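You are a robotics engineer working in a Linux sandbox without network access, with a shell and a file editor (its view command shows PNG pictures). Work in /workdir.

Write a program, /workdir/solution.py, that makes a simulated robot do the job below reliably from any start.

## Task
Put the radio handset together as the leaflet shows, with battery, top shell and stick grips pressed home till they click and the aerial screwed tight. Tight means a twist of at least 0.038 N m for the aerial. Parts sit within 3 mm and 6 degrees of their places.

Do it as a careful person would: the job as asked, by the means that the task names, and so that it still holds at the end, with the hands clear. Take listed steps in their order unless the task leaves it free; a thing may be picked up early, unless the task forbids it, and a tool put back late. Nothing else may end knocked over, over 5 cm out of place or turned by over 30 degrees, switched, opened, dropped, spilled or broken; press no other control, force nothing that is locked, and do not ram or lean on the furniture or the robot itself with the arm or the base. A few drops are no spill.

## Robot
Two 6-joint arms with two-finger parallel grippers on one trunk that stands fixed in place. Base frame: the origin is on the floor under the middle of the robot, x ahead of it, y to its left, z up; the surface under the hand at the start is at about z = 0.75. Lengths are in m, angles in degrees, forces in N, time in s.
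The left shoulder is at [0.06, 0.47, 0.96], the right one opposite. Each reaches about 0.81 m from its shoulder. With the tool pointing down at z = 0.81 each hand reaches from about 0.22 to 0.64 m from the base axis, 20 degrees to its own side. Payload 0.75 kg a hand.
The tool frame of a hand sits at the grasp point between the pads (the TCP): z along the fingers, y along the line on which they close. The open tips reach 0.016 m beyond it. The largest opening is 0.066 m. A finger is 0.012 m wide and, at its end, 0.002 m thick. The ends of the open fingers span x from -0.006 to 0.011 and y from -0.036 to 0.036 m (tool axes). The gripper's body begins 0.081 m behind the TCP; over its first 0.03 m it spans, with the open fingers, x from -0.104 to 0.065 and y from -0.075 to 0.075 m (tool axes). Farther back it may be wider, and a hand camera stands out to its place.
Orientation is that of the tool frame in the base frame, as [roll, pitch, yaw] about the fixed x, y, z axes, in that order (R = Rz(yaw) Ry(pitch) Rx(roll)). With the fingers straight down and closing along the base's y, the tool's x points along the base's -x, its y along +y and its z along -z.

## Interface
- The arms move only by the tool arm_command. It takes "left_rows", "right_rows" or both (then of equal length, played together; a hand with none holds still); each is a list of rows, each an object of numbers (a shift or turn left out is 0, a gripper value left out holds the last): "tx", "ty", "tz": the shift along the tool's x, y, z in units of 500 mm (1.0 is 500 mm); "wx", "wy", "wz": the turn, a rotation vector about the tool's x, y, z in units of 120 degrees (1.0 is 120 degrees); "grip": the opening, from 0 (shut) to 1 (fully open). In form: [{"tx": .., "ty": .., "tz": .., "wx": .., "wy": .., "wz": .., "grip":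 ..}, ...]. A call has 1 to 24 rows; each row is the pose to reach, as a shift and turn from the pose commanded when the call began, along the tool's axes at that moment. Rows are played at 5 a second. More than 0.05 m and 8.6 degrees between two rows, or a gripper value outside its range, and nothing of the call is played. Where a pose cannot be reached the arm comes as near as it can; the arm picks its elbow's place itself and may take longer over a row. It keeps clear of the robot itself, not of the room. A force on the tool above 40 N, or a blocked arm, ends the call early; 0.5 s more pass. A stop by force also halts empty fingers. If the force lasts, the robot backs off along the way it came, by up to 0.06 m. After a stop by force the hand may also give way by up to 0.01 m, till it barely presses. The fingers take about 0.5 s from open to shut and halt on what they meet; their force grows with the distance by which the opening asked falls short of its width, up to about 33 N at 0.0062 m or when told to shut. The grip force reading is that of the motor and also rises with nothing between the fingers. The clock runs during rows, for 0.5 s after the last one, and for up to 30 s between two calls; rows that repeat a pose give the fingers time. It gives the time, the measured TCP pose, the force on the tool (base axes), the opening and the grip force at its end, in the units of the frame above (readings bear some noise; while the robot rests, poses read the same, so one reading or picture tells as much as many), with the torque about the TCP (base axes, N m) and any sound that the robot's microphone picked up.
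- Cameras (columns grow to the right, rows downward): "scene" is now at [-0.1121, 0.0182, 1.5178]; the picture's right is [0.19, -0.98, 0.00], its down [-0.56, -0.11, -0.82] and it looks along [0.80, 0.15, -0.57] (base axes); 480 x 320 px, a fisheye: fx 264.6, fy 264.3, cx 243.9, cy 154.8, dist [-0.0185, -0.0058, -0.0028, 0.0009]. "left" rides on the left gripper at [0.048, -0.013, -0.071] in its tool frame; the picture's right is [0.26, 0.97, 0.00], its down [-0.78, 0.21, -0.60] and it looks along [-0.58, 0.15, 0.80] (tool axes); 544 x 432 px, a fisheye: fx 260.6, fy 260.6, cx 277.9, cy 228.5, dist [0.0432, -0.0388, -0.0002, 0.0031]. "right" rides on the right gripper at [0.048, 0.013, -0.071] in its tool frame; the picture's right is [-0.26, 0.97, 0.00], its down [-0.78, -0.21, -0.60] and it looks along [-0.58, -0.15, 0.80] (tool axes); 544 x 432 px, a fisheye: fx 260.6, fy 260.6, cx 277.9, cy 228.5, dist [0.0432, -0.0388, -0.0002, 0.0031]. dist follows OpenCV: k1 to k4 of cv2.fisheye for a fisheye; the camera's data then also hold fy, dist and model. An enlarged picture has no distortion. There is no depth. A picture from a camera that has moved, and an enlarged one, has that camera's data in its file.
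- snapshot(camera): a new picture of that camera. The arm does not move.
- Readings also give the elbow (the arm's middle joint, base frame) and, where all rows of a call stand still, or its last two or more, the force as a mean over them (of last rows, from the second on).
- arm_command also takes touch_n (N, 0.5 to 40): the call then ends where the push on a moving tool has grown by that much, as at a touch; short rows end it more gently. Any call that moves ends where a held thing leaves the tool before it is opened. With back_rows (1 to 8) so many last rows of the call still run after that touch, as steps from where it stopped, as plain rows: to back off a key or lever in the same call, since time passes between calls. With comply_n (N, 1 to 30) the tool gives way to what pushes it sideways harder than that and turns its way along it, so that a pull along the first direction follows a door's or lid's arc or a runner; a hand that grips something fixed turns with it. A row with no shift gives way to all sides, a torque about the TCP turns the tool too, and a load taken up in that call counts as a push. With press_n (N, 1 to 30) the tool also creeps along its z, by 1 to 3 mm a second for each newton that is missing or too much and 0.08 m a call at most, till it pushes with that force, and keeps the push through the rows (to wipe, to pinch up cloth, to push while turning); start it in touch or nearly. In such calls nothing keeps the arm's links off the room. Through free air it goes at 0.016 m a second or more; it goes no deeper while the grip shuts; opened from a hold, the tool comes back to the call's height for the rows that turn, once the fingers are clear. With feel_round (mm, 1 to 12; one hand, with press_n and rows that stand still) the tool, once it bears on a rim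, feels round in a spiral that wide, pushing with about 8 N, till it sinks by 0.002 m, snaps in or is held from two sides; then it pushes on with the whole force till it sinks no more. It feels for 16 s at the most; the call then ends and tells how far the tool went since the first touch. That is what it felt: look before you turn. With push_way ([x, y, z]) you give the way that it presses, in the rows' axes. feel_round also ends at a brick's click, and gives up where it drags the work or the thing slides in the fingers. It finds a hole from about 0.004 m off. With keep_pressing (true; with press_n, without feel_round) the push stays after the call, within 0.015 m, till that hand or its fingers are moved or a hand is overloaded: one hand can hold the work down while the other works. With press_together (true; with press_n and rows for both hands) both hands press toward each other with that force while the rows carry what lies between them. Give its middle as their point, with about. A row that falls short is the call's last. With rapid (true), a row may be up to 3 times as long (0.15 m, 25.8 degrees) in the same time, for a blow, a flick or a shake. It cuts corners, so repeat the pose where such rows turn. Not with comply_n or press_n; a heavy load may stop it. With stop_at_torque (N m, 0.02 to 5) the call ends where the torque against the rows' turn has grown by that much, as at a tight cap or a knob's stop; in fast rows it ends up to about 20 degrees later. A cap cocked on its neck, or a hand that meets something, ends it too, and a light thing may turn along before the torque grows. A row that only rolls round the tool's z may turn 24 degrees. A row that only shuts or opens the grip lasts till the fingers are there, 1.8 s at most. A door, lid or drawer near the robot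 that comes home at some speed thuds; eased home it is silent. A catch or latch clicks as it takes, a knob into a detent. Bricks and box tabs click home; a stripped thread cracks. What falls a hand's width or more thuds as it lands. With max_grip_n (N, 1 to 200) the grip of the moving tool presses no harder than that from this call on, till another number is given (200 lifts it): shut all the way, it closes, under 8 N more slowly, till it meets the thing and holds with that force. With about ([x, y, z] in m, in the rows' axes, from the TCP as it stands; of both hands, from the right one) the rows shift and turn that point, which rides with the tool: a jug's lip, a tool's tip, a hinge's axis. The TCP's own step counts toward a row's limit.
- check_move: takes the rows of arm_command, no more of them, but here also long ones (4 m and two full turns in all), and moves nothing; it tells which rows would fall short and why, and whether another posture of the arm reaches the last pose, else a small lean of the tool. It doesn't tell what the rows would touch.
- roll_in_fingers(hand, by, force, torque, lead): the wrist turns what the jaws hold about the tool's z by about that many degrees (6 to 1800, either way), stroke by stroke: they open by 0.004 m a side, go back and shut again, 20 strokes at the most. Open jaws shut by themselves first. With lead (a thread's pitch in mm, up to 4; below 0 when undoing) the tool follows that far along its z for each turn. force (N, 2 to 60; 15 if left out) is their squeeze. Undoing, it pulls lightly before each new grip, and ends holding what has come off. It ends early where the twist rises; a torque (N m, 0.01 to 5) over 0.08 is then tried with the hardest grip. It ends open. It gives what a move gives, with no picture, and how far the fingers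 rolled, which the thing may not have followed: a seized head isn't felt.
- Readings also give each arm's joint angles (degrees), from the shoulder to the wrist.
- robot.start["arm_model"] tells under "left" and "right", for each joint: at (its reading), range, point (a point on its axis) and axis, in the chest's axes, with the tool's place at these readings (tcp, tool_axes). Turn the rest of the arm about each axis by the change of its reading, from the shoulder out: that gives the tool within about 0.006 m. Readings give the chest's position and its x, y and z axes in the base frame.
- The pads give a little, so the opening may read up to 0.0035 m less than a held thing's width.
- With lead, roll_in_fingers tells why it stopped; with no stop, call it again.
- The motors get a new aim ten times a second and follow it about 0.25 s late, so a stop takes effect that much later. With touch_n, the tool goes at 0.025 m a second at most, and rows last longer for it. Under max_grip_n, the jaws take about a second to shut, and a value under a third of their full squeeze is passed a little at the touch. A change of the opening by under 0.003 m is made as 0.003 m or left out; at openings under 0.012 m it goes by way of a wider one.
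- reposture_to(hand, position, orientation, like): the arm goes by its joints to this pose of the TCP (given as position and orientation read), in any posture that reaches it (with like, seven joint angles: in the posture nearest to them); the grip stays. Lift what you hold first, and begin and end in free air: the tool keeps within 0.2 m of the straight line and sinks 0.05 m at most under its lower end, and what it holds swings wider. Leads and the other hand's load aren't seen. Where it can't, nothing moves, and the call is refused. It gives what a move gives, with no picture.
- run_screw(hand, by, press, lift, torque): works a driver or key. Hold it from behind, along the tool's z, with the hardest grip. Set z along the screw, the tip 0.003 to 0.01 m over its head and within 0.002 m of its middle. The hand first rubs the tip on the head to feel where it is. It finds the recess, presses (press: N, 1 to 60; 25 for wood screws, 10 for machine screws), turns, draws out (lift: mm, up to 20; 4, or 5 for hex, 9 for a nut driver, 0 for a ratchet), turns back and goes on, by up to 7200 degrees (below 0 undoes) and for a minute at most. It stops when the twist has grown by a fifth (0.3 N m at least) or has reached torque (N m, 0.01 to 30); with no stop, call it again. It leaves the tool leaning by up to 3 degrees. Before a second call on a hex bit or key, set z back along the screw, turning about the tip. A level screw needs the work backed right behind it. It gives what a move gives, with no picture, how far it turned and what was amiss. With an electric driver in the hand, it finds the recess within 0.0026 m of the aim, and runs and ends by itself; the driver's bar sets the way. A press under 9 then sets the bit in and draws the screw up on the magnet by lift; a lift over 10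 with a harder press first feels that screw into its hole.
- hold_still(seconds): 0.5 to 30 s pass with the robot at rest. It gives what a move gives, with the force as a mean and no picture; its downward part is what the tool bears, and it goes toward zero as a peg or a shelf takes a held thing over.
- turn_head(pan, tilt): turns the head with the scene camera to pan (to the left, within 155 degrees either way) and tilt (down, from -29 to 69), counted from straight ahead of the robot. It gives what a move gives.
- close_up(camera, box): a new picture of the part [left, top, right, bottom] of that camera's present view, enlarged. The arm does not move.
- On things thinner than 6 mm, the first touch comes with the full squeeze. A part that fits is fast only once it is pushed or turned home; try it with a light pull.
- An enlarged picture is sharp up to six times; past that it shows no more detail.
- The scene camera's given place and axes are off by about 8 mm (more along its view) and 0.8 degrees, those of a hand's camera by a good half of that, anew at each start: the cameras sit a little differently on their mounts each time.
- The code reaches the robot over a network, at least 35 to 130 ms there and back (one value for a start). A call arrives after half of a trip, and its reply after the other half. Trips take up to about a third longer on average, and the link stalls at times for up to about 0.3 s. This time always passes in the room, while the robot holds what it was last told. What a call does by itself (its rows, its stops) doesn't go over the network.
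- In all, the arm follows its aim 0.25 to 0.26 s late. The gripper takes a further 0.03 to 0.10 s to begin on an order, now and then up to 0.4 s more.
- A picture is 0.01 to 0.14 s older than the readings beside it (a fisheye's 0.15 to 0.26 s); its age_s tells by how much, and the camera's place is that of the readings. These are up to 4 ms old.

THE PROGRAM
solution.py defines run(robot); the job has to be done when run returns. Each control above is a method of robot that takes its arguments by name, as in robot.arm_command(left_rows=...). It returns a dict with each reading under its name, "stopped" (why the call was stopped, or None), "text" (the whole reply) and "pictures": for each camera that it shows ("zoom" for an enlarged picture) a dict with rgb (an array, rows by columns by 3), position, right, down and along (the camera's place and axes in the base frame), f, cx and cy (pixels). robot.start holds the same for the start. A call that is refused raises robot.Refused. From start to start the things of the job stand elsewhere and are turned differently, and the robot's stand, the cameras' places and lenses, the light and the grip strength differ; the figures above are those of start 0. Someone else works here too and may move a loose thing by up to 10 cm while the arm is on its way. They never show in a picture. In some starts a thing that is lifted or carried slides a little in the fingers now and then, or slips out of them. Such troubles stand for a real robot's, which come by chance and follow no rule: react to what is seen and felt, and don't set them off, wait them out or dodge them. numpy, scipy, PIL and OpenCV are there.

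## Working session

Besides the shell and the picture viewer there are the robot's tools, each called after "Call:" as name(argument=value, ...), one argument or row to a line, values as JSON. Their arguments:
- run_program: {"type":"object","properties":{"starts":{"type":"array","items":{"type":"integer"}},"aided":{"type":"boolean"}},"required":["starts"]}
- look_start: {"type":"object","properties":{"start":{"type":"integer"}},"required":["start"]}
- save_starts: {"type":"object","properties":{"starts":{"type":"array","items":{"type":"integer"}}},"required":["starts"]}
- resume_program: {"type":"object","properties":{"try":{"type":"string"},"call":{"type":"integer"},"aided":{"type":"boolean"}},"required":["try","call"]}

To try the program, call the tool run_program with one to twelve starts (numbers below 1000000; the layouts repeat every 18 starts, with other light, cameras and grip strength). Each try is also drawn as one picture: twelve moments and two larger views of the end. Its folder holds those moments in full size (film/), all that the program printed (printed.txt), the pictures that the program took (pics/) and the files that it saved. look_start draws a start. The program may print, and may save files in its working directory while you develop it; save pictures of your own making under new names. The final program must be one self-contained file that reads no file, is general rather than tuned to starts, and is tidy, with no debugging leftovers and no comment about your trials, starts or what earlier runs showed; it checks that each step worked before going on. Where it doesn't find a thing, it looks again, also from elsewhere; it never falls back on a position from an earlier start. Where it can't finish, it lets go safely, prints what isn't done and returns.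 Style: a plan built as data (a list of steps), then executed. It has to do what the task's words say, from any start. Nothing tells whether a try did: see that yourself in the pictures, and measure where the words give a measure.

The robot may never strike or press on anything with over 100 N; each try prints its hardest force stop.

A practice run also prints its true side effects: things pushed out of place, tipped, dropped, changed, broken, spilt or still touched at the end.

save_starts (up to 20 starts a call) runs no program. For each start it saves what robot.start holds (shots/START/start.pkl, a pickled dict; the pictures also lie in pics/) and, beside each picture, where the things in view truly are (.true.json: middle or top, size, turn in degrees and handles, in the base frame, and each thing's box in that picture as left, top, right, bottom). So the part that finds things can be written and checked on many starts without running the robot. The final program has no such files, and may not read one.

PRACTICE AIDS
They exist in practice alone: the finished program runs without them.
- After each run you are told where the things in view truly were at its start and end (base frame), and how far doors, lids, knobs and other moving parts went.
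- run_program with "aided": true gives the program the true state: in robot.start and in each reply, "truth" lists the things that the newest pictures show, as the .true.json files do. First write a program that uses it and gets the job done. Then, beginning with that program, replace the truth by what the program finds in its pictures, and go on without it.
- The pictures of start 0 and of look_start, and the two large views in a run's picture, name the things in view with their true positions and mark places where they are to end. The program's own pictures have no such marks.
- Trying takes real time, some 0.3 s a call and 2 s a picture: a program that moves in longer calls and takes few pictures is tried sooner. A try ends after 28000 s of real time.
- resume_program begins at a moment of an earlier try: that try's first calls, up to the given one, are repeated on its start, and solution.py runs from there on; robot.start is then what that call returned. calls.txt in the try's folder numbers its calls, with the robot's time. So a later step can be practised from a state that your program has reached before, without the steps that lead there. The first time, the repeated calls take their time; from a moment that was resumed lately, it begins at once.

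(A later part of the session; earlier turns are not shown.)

```bash
cd /workdir/dev; sed -n 1,420p job.py
```

```text
from world import *


# ---------------------------------------------------------------- the plan

@dataclass
class Step:
    """One step of the leaflet. Lengths are in mm."""
    part: str
    action: str             # lay, click or screw
    seat: tuple             # where the middle of the part's underside belongs, in the lower shell's axes
    entry: float            # how far over the seat the part first meets the handset
    top: tuple = None       # where the fingertips press or turn it, in its own axes
    spread: float = 0.0     # how far apart the fingertips are then
    aside: float = 0.0      # how far aside a part is first held that would hide the handset

    @property
    def place(self):
        return pose(np.array(self.seat) * MM)

    @property
    def slack(self):
        """How far over its seat a part that is home may seem to be."""
        return min(0.55 * self.entry, 2.5) * MM


PLAN = [
    Step("battery", "click", (0, 48.5, 3.2), 4.1, (0, -2, 17), 10),
    Step("circuit board", "lay", (0, -21, 10.8), 5.9),
    Step("lamp button", "lay", (0, -21, 14.9), 6.2),
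    Step("top shell", "click", (0, 0, 13.7), 9.3, (0, -21, 13.6), 36, 45),
    Step("first stick grip", "click", (0, 2, 32), 8, (0, 0, 18), 3),
    Step("second stick grip", "click", (0, -44, 32), 8, (0, 0, 18), 3),
    Step("aerial", "lay", (0, -69, 31.5), 4),
    Step("aerial", "screw", (0, -69, 28.5), 2.8, (0, 0, 112), 18),
]


# ---------------------------------------------------------------- handling

DITHERS = np.array([(0, 0, 0), (0, 0, 0), (1, 0, 0), (-1, 0, 0), (0, 1, 0), (0, -1, 0), (0, 0, 0), (0, 0, 0)]) * 0.6 * MM
TIP = np.array([3.2, 0, 17]) * MM
ON_AXIS = PAD * (0, 1, 1)
THREAD, OVERRUN, STROKE = 1440, 700, 240


def raised(T, height):
    return shifted(T, height * UP)


def astray(part, seat, T):
    """How far the part at pose T is beside and over its seat, and by how many degrees it is turned."""
    off = gap(seat, T)
    angle = math.acos(min(seat[:3, 2] @ T[:3, 2], 1)) if part.is_round else np.linalg.norm(off[3:])
    return np.linalg.norm(off[:2]), off[2], math.degrees(angle)


class Hand:
    """An arm at work on the bench."""

    def __init__(self, arm, bench):
        self.arm, self.bench = arm, bench
        self.rest = pose((0.23, 0.49 if arm.side == "left" else -0.49, 1.05), DOWN)
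        self.part = self.held = None
        self.handset = None

    # ------------------------------------------------------------ moving

    def travel(self, goal, lowest=0.0, learn=True):
        arm = self.arm
        points = np.r_[BODY, finger_points(arm.opening), carry(self.held, self.part.cloud) if self.part else np.zeros((0, 3))]
        if not arm.follow(route(arm, goal, self.bench.relief(self.part), points, lowest), learn):
            raise Failure("the arm was stopped on its way")

    def go(self, goal, pace=0.3):
        if not self.arm.follow(self.arm.line(goal, pace)):
            raise Failure("the arm was stopped on its way")

    def settle(self, goal, point, tolerance):
        self.go(goal, 0.25)
        for _ in range(3):
            if np.linalg.norm(self.arm.miss(goal, point)) > tolerance:
                self.arm.nudge(goal, point)

    def park(self):
        if np.linalg.norm(gap(self.arm.tool, self.rest)[:3]) > 0.05:
            self.travel(self.rest, 0.95, learn=False)

    def postures(self, target, spin):
        """Turns of the tool that lean more and more toward the shoulder, with the last joint at about spin."""
        outward = unit((target - self.arm.linkage.shoulder) * (1, 1, 0))
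        heading = math.degrees(math.atan2(outward[1], outward[0]))
        return [rpy(yaw=heading) @ rpy(0, -lean, 0) @ rpy(yaw=spin) @ DOWN for lean in range(0, 50, 2)]

    def overhead(self, target, point, spin=0):
        """The cost and the tool's pose for bringing a point of the tool frame to the target as upright as can be."""
        tools = np.array([pose(target - R @ point, R) for R in self.postures(target, spin)])
        costs = strain(self.arm, tools) + strain(self.arm, raised(np.eye(4), 0.015) @ tools) + (np.arange(len(tools)) / 4) ** 2
        return costs.min(), tools[costs.argmin()]

    def viewpoint(self, target, distance, spin=0, slant=-0.35):
        """The easiest pose for the arm from which its camera has the target in view."""
        point = carry(self.arm.mount, distance * unit((0, slant, 1)))
        tools = np.array([pose(target - R @ point, R) for R in self.postures(target, spin)])
        return tools[(strain(self.arm, tools) + 0.04 * np.arange(len(tools))).argmin()]

    # ------------------------------------------------------------ looking

    def screens(self):
        """What the hand hides from its own camera."""
        tool = self.arm.tool
        return [(fingers_shape(self.arm.reading("width") + 0.001), tool, 0.001)] + ([(self.part.shape, tool @ self.held, 0.001)] if self.part else [])

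    def calibrate(self):
        """Find where the camera sits from the fingers, and the errors of the arm's readings from views of the handset."""
        arm, bench = self.arm, self.bench
        arm.opening, shots = 0.03, []
        for spin, distance in ((0, 0.24), (75, 0.2), (-75, 0.2), (0, 0.18)):
            self.travel(self.viewpoint(carry(bench.fixture, (0, 0, 0.01)), distance, spin), 0.93)
            if not arm.sightings:
                self.find_fingers()
            shot = arm.look(carry(bench.fixture, block((-0.06, 0.06), (-0.11, 0.11), (0,))), 20)
            seen, share, _ = locate(bench.handset(), bench.fixture, [shot], self.screens(), 0.035, (-5, -2.5, 0, 2.5, 5), (0.94, 1, 1.06), belief(20, 4))
            if share > 0.4:
                arm.calibrate(seen, bench.fixture)
                shot.T = bench.fixture @ inv(seen) @ shot.T
                shots.append(shot)
        if len(arm.sightings) < 2:
            raise Failure("the hand's camera does not find the handset")
        arm.wood, self.handset = wood_colour(shots, bench.fixture), bench.fixture

    def find_fingers(self):
        arm = self.arm
        fingers, tool = fingers_shape(arm.reading("width")), arm.tool
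        shot = arm.look(carry(tool, fingers.points), 25)
        seen, share, _ = locate(fingers, tool, [shot], reach=0.012, stiffness=belief(5, 0.4))
        if share > 0.4:
            arm.mount = inv(seen) @ shot.T

    def scan(self, part, spot):
        """Look for the part round a spot of the table."""
        self.travel(self.viewpoint(spot, 0.26), 0.95)
        shot = self.arm.look(spot + block((-0.12, 0.12), (-0.12, 0.12), (0,)))
        self.bench.find(part, [shot], self.arm.look)

    def sight(self, part, guess, reach):
        """Where the hand's camera sees a part that lies near the guess."""
        shot = self.arm.look(carry(guess, part.corners), 12 + 2000 * reach)
        stands = abs(guess[2, 2]) > 0.999
        rolls = (0,) if part.is_round and stands else (-6, 0, 6) if stands or part.overhangs or reach < 0.01 else range(-24, 25, 8)
        stiffness = about_vertical(belief((15, 15, 6), 0.2 if stands and not part.overhangs else 3, 15), guess)
        seen, share, _ = locate(part.shape, guess, [shot], self.screens(), reach, rolls, (0.94, 1, 1.06), stiffness)
        rivals = self.bench.sightings(part, [shot], self.bench.ground()) if reach > 0.01 and len(part.rests) > 1 else []
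        for score, T in rivals[:1]:
            if score > max(0.45, share * 0.9) and T[:3, 2] @ seen[:3, 2] < 0.9:
                part.pose = part.squared(levelled(part, T))
                raise Failure(f"the {part.name} lies otherwise than it seemed")
        if part.is_round and abs(part.pose[2, 3] - seen[2, 3]) < 0.005:
            seen = slid(seen if stands else part.squared(seen), shot.T[:3, 3], 0.6 * (part.pose[2, 3] - seen[2, 3]))
        if share + min(shows(part, seen, shot), 0.3) < 0.7:
            part.pose = None
            raise Failure(f"the {part.name} is not where it was")
        return seen

    def regard(self, shots):
        """Find where the held part is in the fingers. A round part looks much the same nearer or farther, so it keeps its distance unless it has slid."""
        part, tool, fingers = self.part, self.arm.tool, self.screens()[:1]
        guess = tool @ self.held
        fit = locate(part.shape, guess, shots, fingers, 0.004, stiffness=belief((1, 2, 2), 3))
        if part.is_round:
            steady = locate(part.shape, guess, shots, fingers, 0.002, stiffness=across_sight(guess, shots[0], 0.5))
            fit = steady if steady[1] > fit[1] - 0.1 else fit
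        if fit[1] < (0.42 if part.is_round else 0.55):
            swings = [tool @ pose(PAD, rpy(0, angle)) @ pose(-PAD) @ self.held for angle in (0, -10, 10, -22, 22)]
            swung = max((locate(part.shape, T, shots, fingers, 0.012, stiffness=belief((1, 6, 6), 8)) for T in swings), key=lambda f: f[1])
            fit = swung if swung[1] > fit[1] + 0.08 else fit
        if fit[1] < 0.3 or not self.holding():
            raise Failure(f"the {part.name} has slipped in the fingers")
        self.held = inv(tool) @ fit[0]

    def find_handset(self, shot, screens, point, reach, without=None):
        """Update where the handset is, near a point of it, unless it is all but hidden. The shell has the last word, not its blocks."""
        bench, level = self.bench, self.bench.fixture[:3, :3]
        whole, shell = bench.handset(without), bench.handset(without, blocks=False)
        guess = pose(carry(self.handset, point) - level @ point, level)
        if len(seen_edges(whole, guess, shot, screens)[0]) < 100:
            seen, share, _ = locate(whole, self.handset, [shot], screens, 0.002, stiffness=belief((1, 1, 0.3), 0.03, 0.1))
            self.handset = seen if share > 0.55 else self.handset
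            return
        for reach in (reach, 0.02):
            seen = locate(whole, guess, [shot], screens, reach, stiffness=belief(5, 0.03, 0.5))[0]
            seen, share, _ = refine(whole, seen, [shot], screens, guess, belief(5, 0.7), (2.5, 1.2, 0.9))
            if share > 0.4:
                self.handset = refine(shell, seen, [shot], screens + [(bench.blocks, seen, 0)], seen, belief((0.5, 0.5, 0.05), 0.03, 0.3), (2, 1.2, 0.9))[0]
                return
        raise Failure("the hand's camera does not find the handset")

    def look_at_seat(self, part, step, T):
        """A picture of the seat and of the lower end of the part at pose T, and for a tall part another of all of it."""
        low = part.corners[:, 2] < 0.04
        around = carry(self.handset @ step.place, block((-0.04, 0.04), (-0.045, 0.045), (0,)))
        near = self.arm.look(np.r_[carry(T, part.corners[low]), around], 10)
        return [near] if low.all() else [near, self.arm.look(carry(T, part.corners), 10)]

    def watch(self, step, reach=0.003):
        """Find the held part in the fingers and the handset under it. Returns how far astray the part is."""
        arm = self.arm
        shots = self.look_at_seat(self.part, step, arm.tool @ self.held)
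        self.regard(shots)
        self.find_handset(shots[0], self.screens(), step.place[:3, 3], reach)
        return astray(self.part, self.handset @ step.place, arm.tool @ self.held)

    def check(self, part, step):
        """How far astray the part is that lies in or near its seat."""
        seat = self.handset @ step.place
        shots = self.look_at_seat(part, step, seat)
        self.find_handset(shots[0], self.screens() + [(part.shape, seat, 0.001)], step.place[:3, 3], 0.006, part)
        seat, screens = self.handset @ step.place, self.screens() + [(self.bench.handset(part), self.handset, -0.0005)]
        seen, share, _ = locate(part.shape, seat, shots, screens, 0.006, stiffness=belief((0.1, 0.1, 4) if part.is_round else 3, 3))
        return astray(part, seat, seen) if share > 0.35 else (np.inf,) * 3

    def inspect(self, part, step, spin=0):
        """Check the part from the side."""
        self.travel(self.viewpoint(carry(self.bench.fixture @ step.place, part.centre), 0.17, spin, 0.1), 0.9)
        return self.check(part, step)

    # ------------------------------------------------------------ carrying

    def holding(self):
        return self.part is not None and self.arm.reading("width") > 0.0012

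    def pick(self, part, move):
        arm = self.arm
        hold, height = inv(part.pose) @ move.pick, approach_height(part, part.pose)
        arm.opening = pick_opening(part)
        self.travel(raised(move.pick, height), 0.93)
        seen = self.sight(part, part.pose, 0.02)
        for lower in (height - 0.018, 0.015) if height > 0.06 else (height - 0.018,):
            self.go(raised(seen @ hold, lower), 0.4)
            seen = self.sight(part, seen, 0.005)
        self.settle(seen @ hold, PAD, 0.0012)
        if not -0.005 < arm.grip(0) - part.width * MM < 0.002:
            part.pose = None
            arm.grip(pick_opening(part))
            raise Failure(f"the fingers did not close on the {part.name}")
        self.part, self.held, part.pose = part, inv(arm.tool) @ seen, seen
        if part.is_round:
            across = self.held[1, :3]
            self.held = self.held @ pose(R=about(2, math.atan2(across[1], across[0])))
        self.go(raised(arm.tool, height))

    def tool_for(self, goal):
        """The tool's pose that brings the held part to the goal; a round part keeps its turn about its axis."""
        if self.part.is_round:
            now = self.arm.tool @ self.held
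            goal = pose(goal[:3, 3], turn(np.cross(now[:3, 2], goal[:3, 2])) @ now[:3, :3])
        tool = goal @ inv(self.held)
        room = self.bench.relief(self.part).room(tool, finger_points(self.arm.reading("width")), 0)
        if room < -0.003 or not np.isfinite(strain(self.arm, tool)) or abs(self.arm.joints_for(tool)[5] - self.arm.q[5]) > 1:
            raise Failure(f"the {self.part.name} is held too awkwardly")
        return tool

    def release(self):
        part, arm = self.part, self.arm
        part.pose = part.squared(arm.tool @ self.held)
        arm.grip(release_opening(part))
        self.part = self.held = None
        self.go(raised(arm.tool, approach_height(part, part.pose)))

    def set_down(self, goal, place):
        """Lower the held part onto the board with the tool at place. It comes to rest at goal."""
        arm, part = self.arm, self.part
        self.travel(raised(place, 0.02))
        self.regard([arm.look(carry(arm.tool @ self.held, part.corners), 20)])
        point = carry(self.held, part.centre)
        tool = raised(place, self.bench.fixture[2, 3] - carry(place @ self.held, part.corners)[:, 2].min())
        self.go(raised(tool, 0.004))
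        arm.lower(point, 0.0015 - arm.miss(tool, point)[2])
        self.release()
        part.pose = goal

    def put_aside(self):
        """Set the held part down on the board, just as it is held."""
        part, relief = self.part, self.bench.relief(self.part)
        rests = rest_poses(part, self.bench.fixture, relief)
        found = [grasps(self.arm, part, inv(self.held)[None], T, relief, 0.04, release_opening(part)) for T in rests]
        cost, goal, place = min(((c[0], T, tools[0]) for T, (c, tools) in zip(rests, found)), key=lambda f: f[0], default=(np.inf,) * 3)
        if not np.isfinite(cost):
            raise Failure(f"there is no room to set the {part.name} down")
        self.set_down(goal, place)

    def drop_low(self):
        """Let go of whatever is held, just over the near side of the board."""
        arm = self.arm
        tool = self.overhead(carry(self.bench.fixture, (-0.09, 0, 0)), TIP)[1]
        points = np.r_[finger_points(arm.opening), carry(self.held, self.part.cloud)]
        self.travel(raised(tool, 0.004 - self.bench.relief(self.part).room(tool, points, 1)))
        self.release()

    def clear_away(self):
        """Leave things safe after a failure, and take the hand out of the way."""
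        arm, part = self.arm, self.part
        arm.relax()
        for let_go in (self.put_aside, self.drop_low):
            with contextlib.suppress(Failure):
                if self.holding():
                    let_go()
        if part:
            part.pose, self.part, self.held = None, None, None
        if arm.opening < 0.003:
            arm.grip(arm.reading("width") + 0.012)
        for _ in range(3):
            with contextlib.suppress(Failure):
                self.park()

    # ------------------------------------------------------------ fitting

    def push_till_click(self, point, forces):
        """Bear down harder and harder until it clicks or the hand gives way."""
        arm, q, clicks = self.arm, self.arm.q, self.arm.rig.clicks
        for force in forces:
            if not arm.push(q, point, [force] * 3) or arm.rig.clicks > clicks or arm.miss(arm.tool_at(q), point)[2] > 0.005:
                break
        arm.relax()

    def insert(self, step, move):
        """Bring the held part into its seat. Returns whether it clicked."""
        arm, entry, clicks = self.arm, step.entry * MM, self.arm.rig.clicks
        if step.aside:
            self.travel(raised(move.place, entry + 0.03) @ pose((0, -math.copysign(step.aside * MM, arm.mount[1, 3]), 0)))
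            self.watch(step, 0.012)
        self.travel(raised(move.place, entry + 0.02))
        for height, reach in ((0.008, 0.012), (0.004, 0.004)):
            self.watch(step, reach)
            self.go(raised(self.tool_for(self.handset @ step.place), entry + height))
        for dither in DITHERS:
            self.watch(step)
            goal, point = shifted(self.tool_for(self.handset @ step.place), dither), self.held[:3, 3]
            arm.steer(raised(goal, entry - 0.0005), point, 0.0004)
            arm.lower(point, -arm.miss(raised(goal, entry - 0.003), point)[2])
            if arm.miss(goal, point)[2] < 0.0015 - entry:
                arm.push(arm.q, point, [6, 9, 9])
            if arm.miss(goal, point)[2] > 0.0012 - entry:
                arm.nudge(goal, point, False)
            beside, over, _ = self.watch(step)
            if beside < 0.002 and over < entry - 0.0015 or beside < 0.0012 and step.action == "click":
                if arm.rig.clicks == clicks:
                    self.push_till_click(point, range(16, 37, 4) if step.action == "click" else (8,))
                beside, over, _ = self.watch(step)
                if arm.rig.clicks > clicks or beside < 0.002 and over < (entry - 0.0015 if step.action == "click" else step.slack):
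                    return arm.rig.clicks > clicks
            if self.part.is_round:
                self.held = inv(arm.tool) @ slid(arm.tool @ self.held, arm.camera[:3, 3], 0.7 * np.clip(entry - over, -0.003, 0.003))
            self.go(raised(self.tool_for(self.handset @ step.place), entry + 0.004))
        raise Failure(f"the {self.part.name} does not go into its place")

    def press_home(self, part, step):
        """Press on a part that lies in its guides with the fingertips. Returns whether it clicked."""
        arm, clicks = self.arm, self.arm.rig.clicks
        holds = np.array([pose(np.array(step.top) * MM, rpy(lean) @ rpy(yaw=side) @ DOWN) @ pose(-TIP) for side in (-90, 90) for lean in range(-30, 31, 5)])
        costs, tools = grasps(arm, part, holds, self.handset @ step.place, self.bench.relief(part), 0.02, step.spread * MM, True)
        hold, arm.opening = inv(self.handset @ step.place) @ tools[costs.argmin()], step.spread * MM
        self.travel(raised(tools[costs.argmin()], 0.025))
        over = min(self.check(part, step)[1], step.entry * MM)
        self.settle(raised(self.handset @ step.place @ hold, over + 0.003), TIP, 0.001)
        arm.lower(TIP, 0.004)
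        self.push_till_click(TIP, range(12, 41, 4))
        self.go(raised(arm.tool, 0.04))
        return arm.rig.clicks > clicks

    def centre_on(self, part, step):
        """Bring the last joint's axis onto the top of a part that stands on its thread."""
        arm, top, height = self.arm, np.array(step.top) * MM, step.entry * MM / 2
        guess = raised(self.handset @ step.place, height)
        tool = self.overhead(carry(guess, top), ON_AXIS)[1]
        arm.opening = step.spread * MM
        self.travel(raised(tool, 0.015))
        shot = arm.look(carry(guess, np.r_[part.corners, block((-0.04, 0.04), (-0.03, 0.06), (-0.02,))]), 10)
        self.find_handset(shot, self.screens() + [(part.shape, guess, 0.002)], 0.006, part)
        guess = raised(self.handset @ step.place, height)
        seen, share, _ = locate(part.shape, guess, [shot], self.screens(), 0.004, stiffness=belief((1, 1, 0.1), 1.5))
        if share < 0.4:
            raise Failure(f"the {part.name} is not on its stud")
        self.settle(shifted(tool, carry(seen, top) - carry(tool, ON_AXIS)), ON_AXIS, 0.0009)

    def screw(self, part, step, angle):
        """Turn the part by the bead at its top, stroke by stroke. Once it is tight, the fingers slip round it."""
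        arm, misses = self.arm, 0
        self.centre_on(part, step)
        while angle > 0:
            arm.spin(-STROKE / 2)
            width = arm.grip(0)
            if width > 0.004:
                start = arm.q[5]
                arm.spin(STROKE / 2, 12)
                angle -= max(math.degrees(arm.q[5] - start), STROKE / 4)
            arm.grip(step.spread * MM)
            if width <= 0.004:
                misses += 1
                if misses > 3:
                    raise Failure(f"the fingers do not get hold of the {part.name}")
                arm.lower(ON_AXIS, 0.003 if width < 0.0012 else -0.003, True)
        arm.spin(0)
        self.go(raised(arm.tool, 0.02))


# ---------------------------------------------------------------- the job

class Job:
    ATTEMPTS = 8

    def __init__(self, robot):
        self.rig = Rig(robot)
        self.bench = Bench(self.rig)
        self.hands = {arm: Hand(arm, self.bench) for arm in self.rig.arms}
        self.clicked = set()

    def prepare(self):
        """Take the hands out of the view and find the board."""
        for hand in self.hands.values():
```

```bash
cd /workdir/dev; sed -n 420,540p job.py; cat arm.py
```

```text
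        for hand in self.hands.values():
            hand.arm.follow(hand.arm.line(hand.rest), False)
        if not any(self.bench.find_fixture(pan, tilt) for pan, tilt in ((0, 52), (8, 46), (-8, 57), (0, 40))):
            raise Failure("the board with the lower shell is not to be found")

    def park(self, but=None):
        for hand in self.hands.values():
            if hand is not but:
                hand.park()

    def ready(self, hand):
        self.park(but=hand)
        if hand.handset is None:
            hand.calibrate()
        return hand

    def nearest(self, target):
        """The hand that gets over the target most easily."""
        return self.ready(min(self.hands.values(), key=lambda hand: hand.overhead(target, ON_AXIS)[0] + (hand.handset is None)))

    def find(self, part):
        """Look for the part with the head, then farther out, then with the hands."""
        bench = self.bench
        self.park()
        bench.survey()
        if part.pose is None:
            bench.find(part, bench.outskirts(), bench.look)
        for y in (0, -0.18, 0.18, -0.36):
            for x in (0.05, -0.13):
                if part.pose is None:
                    spot = carry(bench.fixture, (x, y, 0))
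                    self.nearest(spot).scan(part, spot)
        if part.pose is None:
            raise Failure(f"the {part.name} is not to be found")

    def bring(self, part, step):
        """Carry the part to its seat, if need be by way of rests on the board. Returns the hand that is over it."""
        bench, seat = self.bench, self.bench.fixture @ step.place
        for _ in range(4):
            self.find(part)
            if np.linalg.norm(carry(part.pose, part.centre) - carry(seat, part.centre)) < 0.015:
                hand = self.nearest(seat[:3, 3])
                beside, over, angle = hand.inspect(part, step)
                if beside < 0.002 and over < (step.entry * MM if step.action == "click" else step.slack) and angle < 7:
                    return hand
            move = next_move(self.rig.arms, part, seat, step.entry * MM, bench.fixture, bench.relief(part))
            if move is None:
                part.pose = None
                raise Failure(f"no hand can take the {part.name} where it lies")
            hand = self.ready(self.hands[move.arm])
            hand.pick(part, move)
            if move.last:
                clicks = self.rig.clicks
                try:
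                    hand.insert(step, move)
                finally:
                    if self.rig.clicks > clicks:
                        self.clicked.add(part)
                hand.release()
                return hand
            hand.set_down(move.goal, move.place)
        raise Failure(f"the {part.name} cannot be brought to its place")

    def confirm(self, hand, part, step):
        """Make sure by sight that the part is in its seat, from up to three sides."""
        for spin in (None, 0, 70):
            beside, over, angle = hand.check(part, step) if spin is None else hand.inspect(part, step, spin)
            if beside < 0.002 and -0.003 < over < step.slack and angle < 4:
                return self.bench.seat(part, step.place)
        part.pose = None
        raise Failure(f"the {part.name} does not sit in its place")

    def lay(self, part, step):
        self.confirm(self.bring(part, step), part, step)

    def click(self, part, step):
        hand = self.nearest(carry(self.bench.fixture, step.place[:3, 3])) if part in self.clicked else self.bring(part, step)
        if part not in self.clicked and not hand.press_home(part, step):
            raise Failure(f"the {part.name} does not click home")
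        self.clicked.add(part)
        self.confirm(hand, part, step)

    def screw(self, part, step):
        """Turn the part down until it is seen to be home, and on until the fingers have slipped round it."""
        hand = self.nearest(carry(self.bench.fixture @ step.place, np.array(step.top) * MM))
        hand.screw(part, step, THREAD + OVERRUN)
        self.confirm(hand, part, step)

    def carry_out(self, step):
        """Do one step, beginning it anew after each failure. Returns what went wrong last, if it stays undone."""
        for _ in range(self.ATTEMPTS):
            try:
                return getattr(self, step.action)(self.bench.parts[step.part], step)
            except Failure as failure:
                trouble = str(failure)
                print(f"{step.action} {step.part}: {trouble}")
                for hand in self.hands.values():
                    hand.clear_away()
        return trouble


def run(robot):
    job, remaining = Job(robot), list(PLAN)
    try:
        job.prepare()
        while remaining and not job.carry_out(remaining[0]):
            remaining.pop(0)
        for hand in job.hands.values():
            hand.clear_away()
    except Failure as failure:
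        print(failure)
    print("Not done: " + ", ".join(f"{step.action} {step.part}" for step in remaining) if remaining else "The handset is put together.")
from shapes import *


# ---------------------------------------------------------------- arms

def about(axis, angle):
    """Turns about the y (1) or z (2) axis, for one angle or many."""
    a, b = (axis + 1) % 3, (axis + 2) % 3
    R = np.zeros(np.shape(angle) + (3, 3))
    R[..., axis, axis] = 1
    R[..., a, a] = R[..., b, b] = np.cos(angle)
    R[..., b, a] = np.sin(angle)
    R[..., a, b] = -R[..., b, a]
    return R


class Linkage:
    """Kinematics of one arm: base turn, shoulder, elbow and a three-joint wrist."""

    def __init__(self, model, chest):
        point, at = np.array(model["point"]), np.radians(model["at"])
        upper = point[3] - point[1]
        outward = about(2, at[0] * model["axis"][0][2])[:, 0]
        self.shoulder = point[1] + chest
        self.upper, self.fore = np.linalg.norm(upper), np.linalg.norm(point[5] - point[3])
        self.hand = np.linalg.norm(model["tcp"] - point[5])
        self.bend = math.atan2(upper @ outward, upper[2]) - at[1]

    def forward(self, q):
        base = about(2, q[0])
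        fore = base @ about(1, q[1] + q[2])
        R = fore @ about(2, q[3]) @ about(1, q[4]) @ about(2, q[5])
        elbow = self.shoulder + base @ about(1, q[1] + self.bend)[:, 2] * self.upper
        return pose(elbow + fore[:, 2] * self.fore + R[:, 2] * self.hand, R)

    def wrist(self, T):
        return T[..., :3, 3] - self.hand * T[..., :3, 2] - self.shoulder

    def inverse(self, T):
        """Joint angles for one pose or many."""
        x, y, z = np.moveaxis(self.wrist(T), -1, 0)
        cosine = (x * x + y * y + z * z - self.upper ** 2 - self.fore ** 2) / (2 * self.upper * self.fore)
        base, elbow = np.arctan2(y, x), np.arccos(np.clip(cosine, -1, 1))
        lift = np.arctan2(np.hypot(x, y), z) - np.arctan2(self.fore * np.sin(elbow), self.upper + self.fore * np.cos(elbow))
        M = about(1, -lift - elbow) @ about(2, -base) @ T[..., :3, :3]
        return np.stack([base, lift - self.bend, elbow + self.bend, np.arctan2(M[..., 1, 2], M[..., 0, 2]),
                         np.arccos(np.clip(M[..., 2, 2], -1, 1)), np.arctan2(M[..., 2, 1], -M[..., 2, 0])], -1)


def lens_pixels(lens, T, points):
    """Where points fall in the full fisheye picture of a camera at pose T."""
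    local = carry(inv(T), np.atleast_2d(points))
    radius = np.maximum(np.hypot(local[:, 0], local[:, 1]), 1e-9)
    angle = np.arctan2(radius, local[:, 2])
    bent = angle * (1 + sum(k * angle ** (2 * n + 2) for n, k in enumerate(lens["dist"])))
    return local[:, :2] * (bent / radius)[:, None] * (lens["f"], lens["fy"]) + (lens["cx"], lens["cy"])


def eased(rows):
    """Shares of a way, one for each row, slower at both ends."""
    speeds = [0.5] + [1.0] * int(rows - 0.001) + [0.5, 0.2] if rows > 0.5 else [1.0, 0.5] if rows > 0.1 else [1.0]
    return np.cumsum(speeds) / sum(speeds)


class Failure(Exception):
    """A move did not work and has to be begun anew."""


class Rig:
    """The robot and its latest readings."""

    def __init__(self, robot):
        self.robot, self.readings, self.clicks = robot, dict(robot.start), 0
        self.arms = [Arm(self, "left"), Arm(self, "right")]

    def call(self, name, **arguments):
        try:
            reply = getattr(self.robot, name)(**arguments)
        except self.robot.Refused as refusal:
            raise Failure(f"the robot refused a call ({refusal})")
        self.readings.update(reply)
        self.clicks += sum(reply["text"].count(sound) for sound in ("snap", "click"))
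        return reply

    def enlarge(self, camera, T, points, margin):
        """An enlarged picture round the points, from a camera believed to be at pose T."""
        lens = self.robot.start["pictures"][camera]
        size = np.array(lens["rgb"].shape[1::-1])
        pixels = np.clip(lens_pixels(lens, T, points), 0, size)
        half = np.maximum(np.ptp(pixels, axis=0) / 2 + margin, 35)
        middle = np.clip((pixels.min(0) + pixels.max(0)) / 2, 35, size - 35)
        box = np.r_[np.maximum(middle - half, 0), np.minimum(middle + half, size)]
        return self.call("close_up", camera=camera, box=[int(v) for v in box])["pictures"]["zoom"]


FRICTION = np.radians([0.3, 0.75, 0.48, 0.2, 0.13, 0.27])
STIFFNESS = np.array([70, 265, 227, 40, 37, 25])


class Arm:
    """One arm, moved by its joint angles, with friction and the errors of its readings allowed for."""

    def __init__(self, rig, side):
        start = rig.robot.start
        self.rig, self.side = rig, side
        self.linkage = Linkage(start["arm_model"][side], np.array(start["chest position"]))
        self.aim, self.opening = self.read(), OPENING
        self.mount = inv(self.aim) @ camera_pose(start["pictures"][side])
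        self.errors, self.sightings, self.wood = np.zeros((3, 6)), [], None
        self.bias, self.friction = np.zeros(6), FRICTION.copy()
        self.doubt = np.diag(np.r_[np.full(6, 0.01), 0.3 * FRICTION]) ** 2

    def reading(self, name):
        return self.rig.readings[f"{self.side}_{name}"]

    def read(self):
        return pose(self.reading("position"), rpy(*self.reading("orientation")))

    @property
    def q(self):
        return self.linkage.inverse(self.read())

    @property
    def tool(self):
        return self.tool_at(self.q)

    @property
    def camera(self):
        return self.tool @ self.mount @ step(self.errors[2])

    def tool_at(self, q):
        return step(self.errors[0]) @ self.linkage.forward(q + self.errors[1])

    def joints_for(self, T):
        return self.linkage.inverse(inv(step(self.errors[0])) @ T) - self.errors[1]

    def calibrate(self, seen, fixture):
        """Fit the errors of the arm's foot, joints and camera to all sightings of the fixture."""
        self.sightings.append((self.q, inv(self.camera) @ seen))
        expected = np.r_[[0.012] * 3, [0.015] * 3, [0.03] * 6, [0.0003] * 3, [0.003] * 3]

        def misses(scaled):
            foot, joints, camera = (scaled * expected).reshape(3, 6)
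            before, after = step(foot), self.mount @ step(camera)
            gaps = [gap(fixture, before @ self.linkage.forward(q + joints) @ after @ view) for q, view in self.sightings]
            return np.r_[np.ravel(np.array(gaps) / ([0.0005] * 3 + [0.005] * 3)), scaled]

        self.errors = (least_squares(misses, self.errors.ravel() / expected, loss="soft_l1", f_scale=2).x * expected).reshape(3, 6)

    def look(self, points, margin=12):
        """An enlarged picture round the points from the hand's camera."""
        return Shot(self.rig.enlarge(self.side, self.camera, points, margin), self.camera, self.wood)

    def send(self, commands, **options):
        """Play joint commands as rows. Returns whether all of them were played."""
        poses, last = [], self.aim
        for q in commands:
            goal = self.linkage.forward(q)
            change = gap(last, goal)
            n = int(max(np.linalg.norm(change[:3]) / 0.049, np.linalg.norm(change[3:]) / math.radians(8.5))) + 1
            poses += [last @ step(change * (k + 1) / n) for k in range(n)]
            last = goal
        return all(self.play(poses[first:first + 24], **options) for first in range(0, len(poses), 24))

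    def play(self, poses, **options):
        rows = [dict(zip(("tx", "ty", "tz", "wx", "wy", "wz"), (gap(self.aim, T) * ([2] * 3 + [1.5 / np.pi] * 3)).round(7).tolist()),
                     grip=self.opening / OPENING) for T in poses]
        reply = self.rig.call("arm_command", **{self.side + "_rows": rows}, **options)
        if reply["stopped"] or "out of reach" in reply["text"]:
            self.aim = self.read()
            self.doubt[:6, :6] += np.diag(FRICTION ** 2)
            return False
        self.aim = poses[-1]
        return True

    def grip(self, opening, **options):
        self.opening = min(opening, OPENING)
        self.play([self.aim] * 2, **options)
        return self.reading("width")

    def follow(self, path, free=True):
        """Go through the joint angles of path. Each joint is led by its friction and ends unloaded."""
        start = at = self.q
        way, commands = np.zeros(6), []
        for q in path:
            way, at = np.where(np.abs(q - at) > 0.0002, np.sign(q - at), way), q
            commands.append(q + self.bias + way * self.friction)
        done = self.send(commands + commands[-1:] * 2 + [at + self.bias])
        if done and free:
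            self.learn(at, way, np.linalg.norm(at - start))
        return done

    def learn(self, goal, way, travel):
        """Update the joints' bias and friction from where they came to rest."""
        read, q = self.read(), self.q
        spread = self.linkage.inverse(np.array([read @ step(d) for d in np.diag([0.0003] * 3 + [0.002] * 3)])) - q
        noise = spread.T @ spread + np.diag(np.where(way, 0.0005, 1.0) ** 2)
        self.doubt[:6, :6] += np.eye(6) * ((0.004 * travel) ** 2 + 0.0001 ** 2)
        H = np.c_[np.eye(6), np.diag(way)]
        gain = self.doubt @ H.T @ np.linalg.inv(H @ self.doubt @ H.T + noise)
        change = gain @ np.clip(goal - q, -0.015, 0.015)
        self.bias, self.friction = self.bias + change[:6], np.clip(self.friction + change[6:], 0.4 * FRICTION, 2 * FRICTION)
        self.doubt -= gain @ H @ self.doubt

    def line(self, T, pace=1.0, start=None):
        """Joint angles that take the tool along a straight line to T, one for each row."""
        first, last = self.q if start is None else start, self.joints_for(T)
        A = self.tool_at(first)
        swing = turn_of(inv(A) @ T @ pose(R=about(2, first[5] - last[5])))
        rows = max(np.linalg.norm(T[:3, 3] - A[:3, 3]) / 0.04, (np.linalg.norm(swing) + abs(last[5] - first[5])) / 0.14) / pace
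        shares = eased(rows)
        path = self.joints_for(np.array([pose(A[:3, 3] + s * (T[:3, 3] - A[:3, 3]), A[:3, :3] @ turn(s * swing)) for s in shares]))
        path[:, 5] = first[5] + shares * (last[5] - first[5])
        return list(path)

    def jacobian(self, q, point):
        """How a point of the tool frame shifts, and the tool turns, for each joint."""
        T = self.tool_at(q)
        others = [self.tool_at(q + d) for d in np.eye(6) * 1e-5]
        return np.array([np.r_[carry(U, point) - carry(T, point), turn_of(U @ inv(T))] for U in others]).T / 1e-5

    def finely(self, T, point):
        """Joint angles that bring a point of the tool frame to its place at pose T, leaving the coarsest joints at rest."""
        q, joints, weights = self.q, [1, 3, 4, 5], np.array([1, 1, 1, 0.01, 0.01, 0.04])
        for _ in range(3):
            at = self.tool_at(q)
            miss = np.r_[carry(T, point) - carry(at, point), turn_of(T @ inv(at))]
            q[joints] += np.linalg.lstsq(self.jacobian(q, point)[:, joints] * weights[:, None], miss * weights, rcond=None)[0]
        return q

    def miss(self, T, point):
        return carry(T, point) - carry(self.tool, point)

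    def nudge(self, T, point, free=True):
        q = self.q
        goal = self.finely(T, point)
        return self.follow([q + s * (goal - q) for s in eased(np.linalg.norm(self.miss(T, point)) / 0.008)], free)

    def steer(self, T, point, tolerance):
        """Aim with the wrist alone, until the shoulder alone could lower the point to its place at pose T."""
        for _ in range(5):
            q, goal = self.q, self.finely(T, point)
            goal[1] = q[1]
            aside = self.jacobian(q, point) @ (goal - q)
            if np.linalg.norm(aside[:2]) + 0.02 * abs(aside[5]) < tolerance:
                break
            self.follow([goal])

    def lower(self, point, depth, free=False):
        """Lower a point of the tool frame with the shoulder alone. Returns how far it fell short."""
        q, height = self.q, carry(self.tool, point)[2]
        way = np.eye(6)[1] * -depth / self.jacobian(q, point)[2, 1]
        self.follow([q + share * way for share in eased(abs(depth) / 0.003)], free)
        return carry(self.tool, point)[2] - height + depth

    def spin(self, angle, stride=23):
        """Turn the last joint alone to this angle, by at most stride degrees in a row. Returns whether it got there."""
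        way = math.radians(angle) - self.linkage.inverse(self.aim)[5]
        rows = int(abs(math.degrees(way)) / stride) + 1
        poses = [self.aim @ pose(R=about(2, way * (k + 1) / rows)) for k in range(rows)]
        return all(self.play(poses[first:first + 24]) for first in range(0, rows, 24))

    def relax(self):
        self.send([self.q + self.bias] * 2)

    def push(self, q, point, forces):
        """Bear straight down through a point of the tool frame, with one of the forces in each row."""
        lead = -self.jacobian(q, point)[2] / STIFFNESS
        return self.send([q + self.bias + lead * force for force in forces])
```

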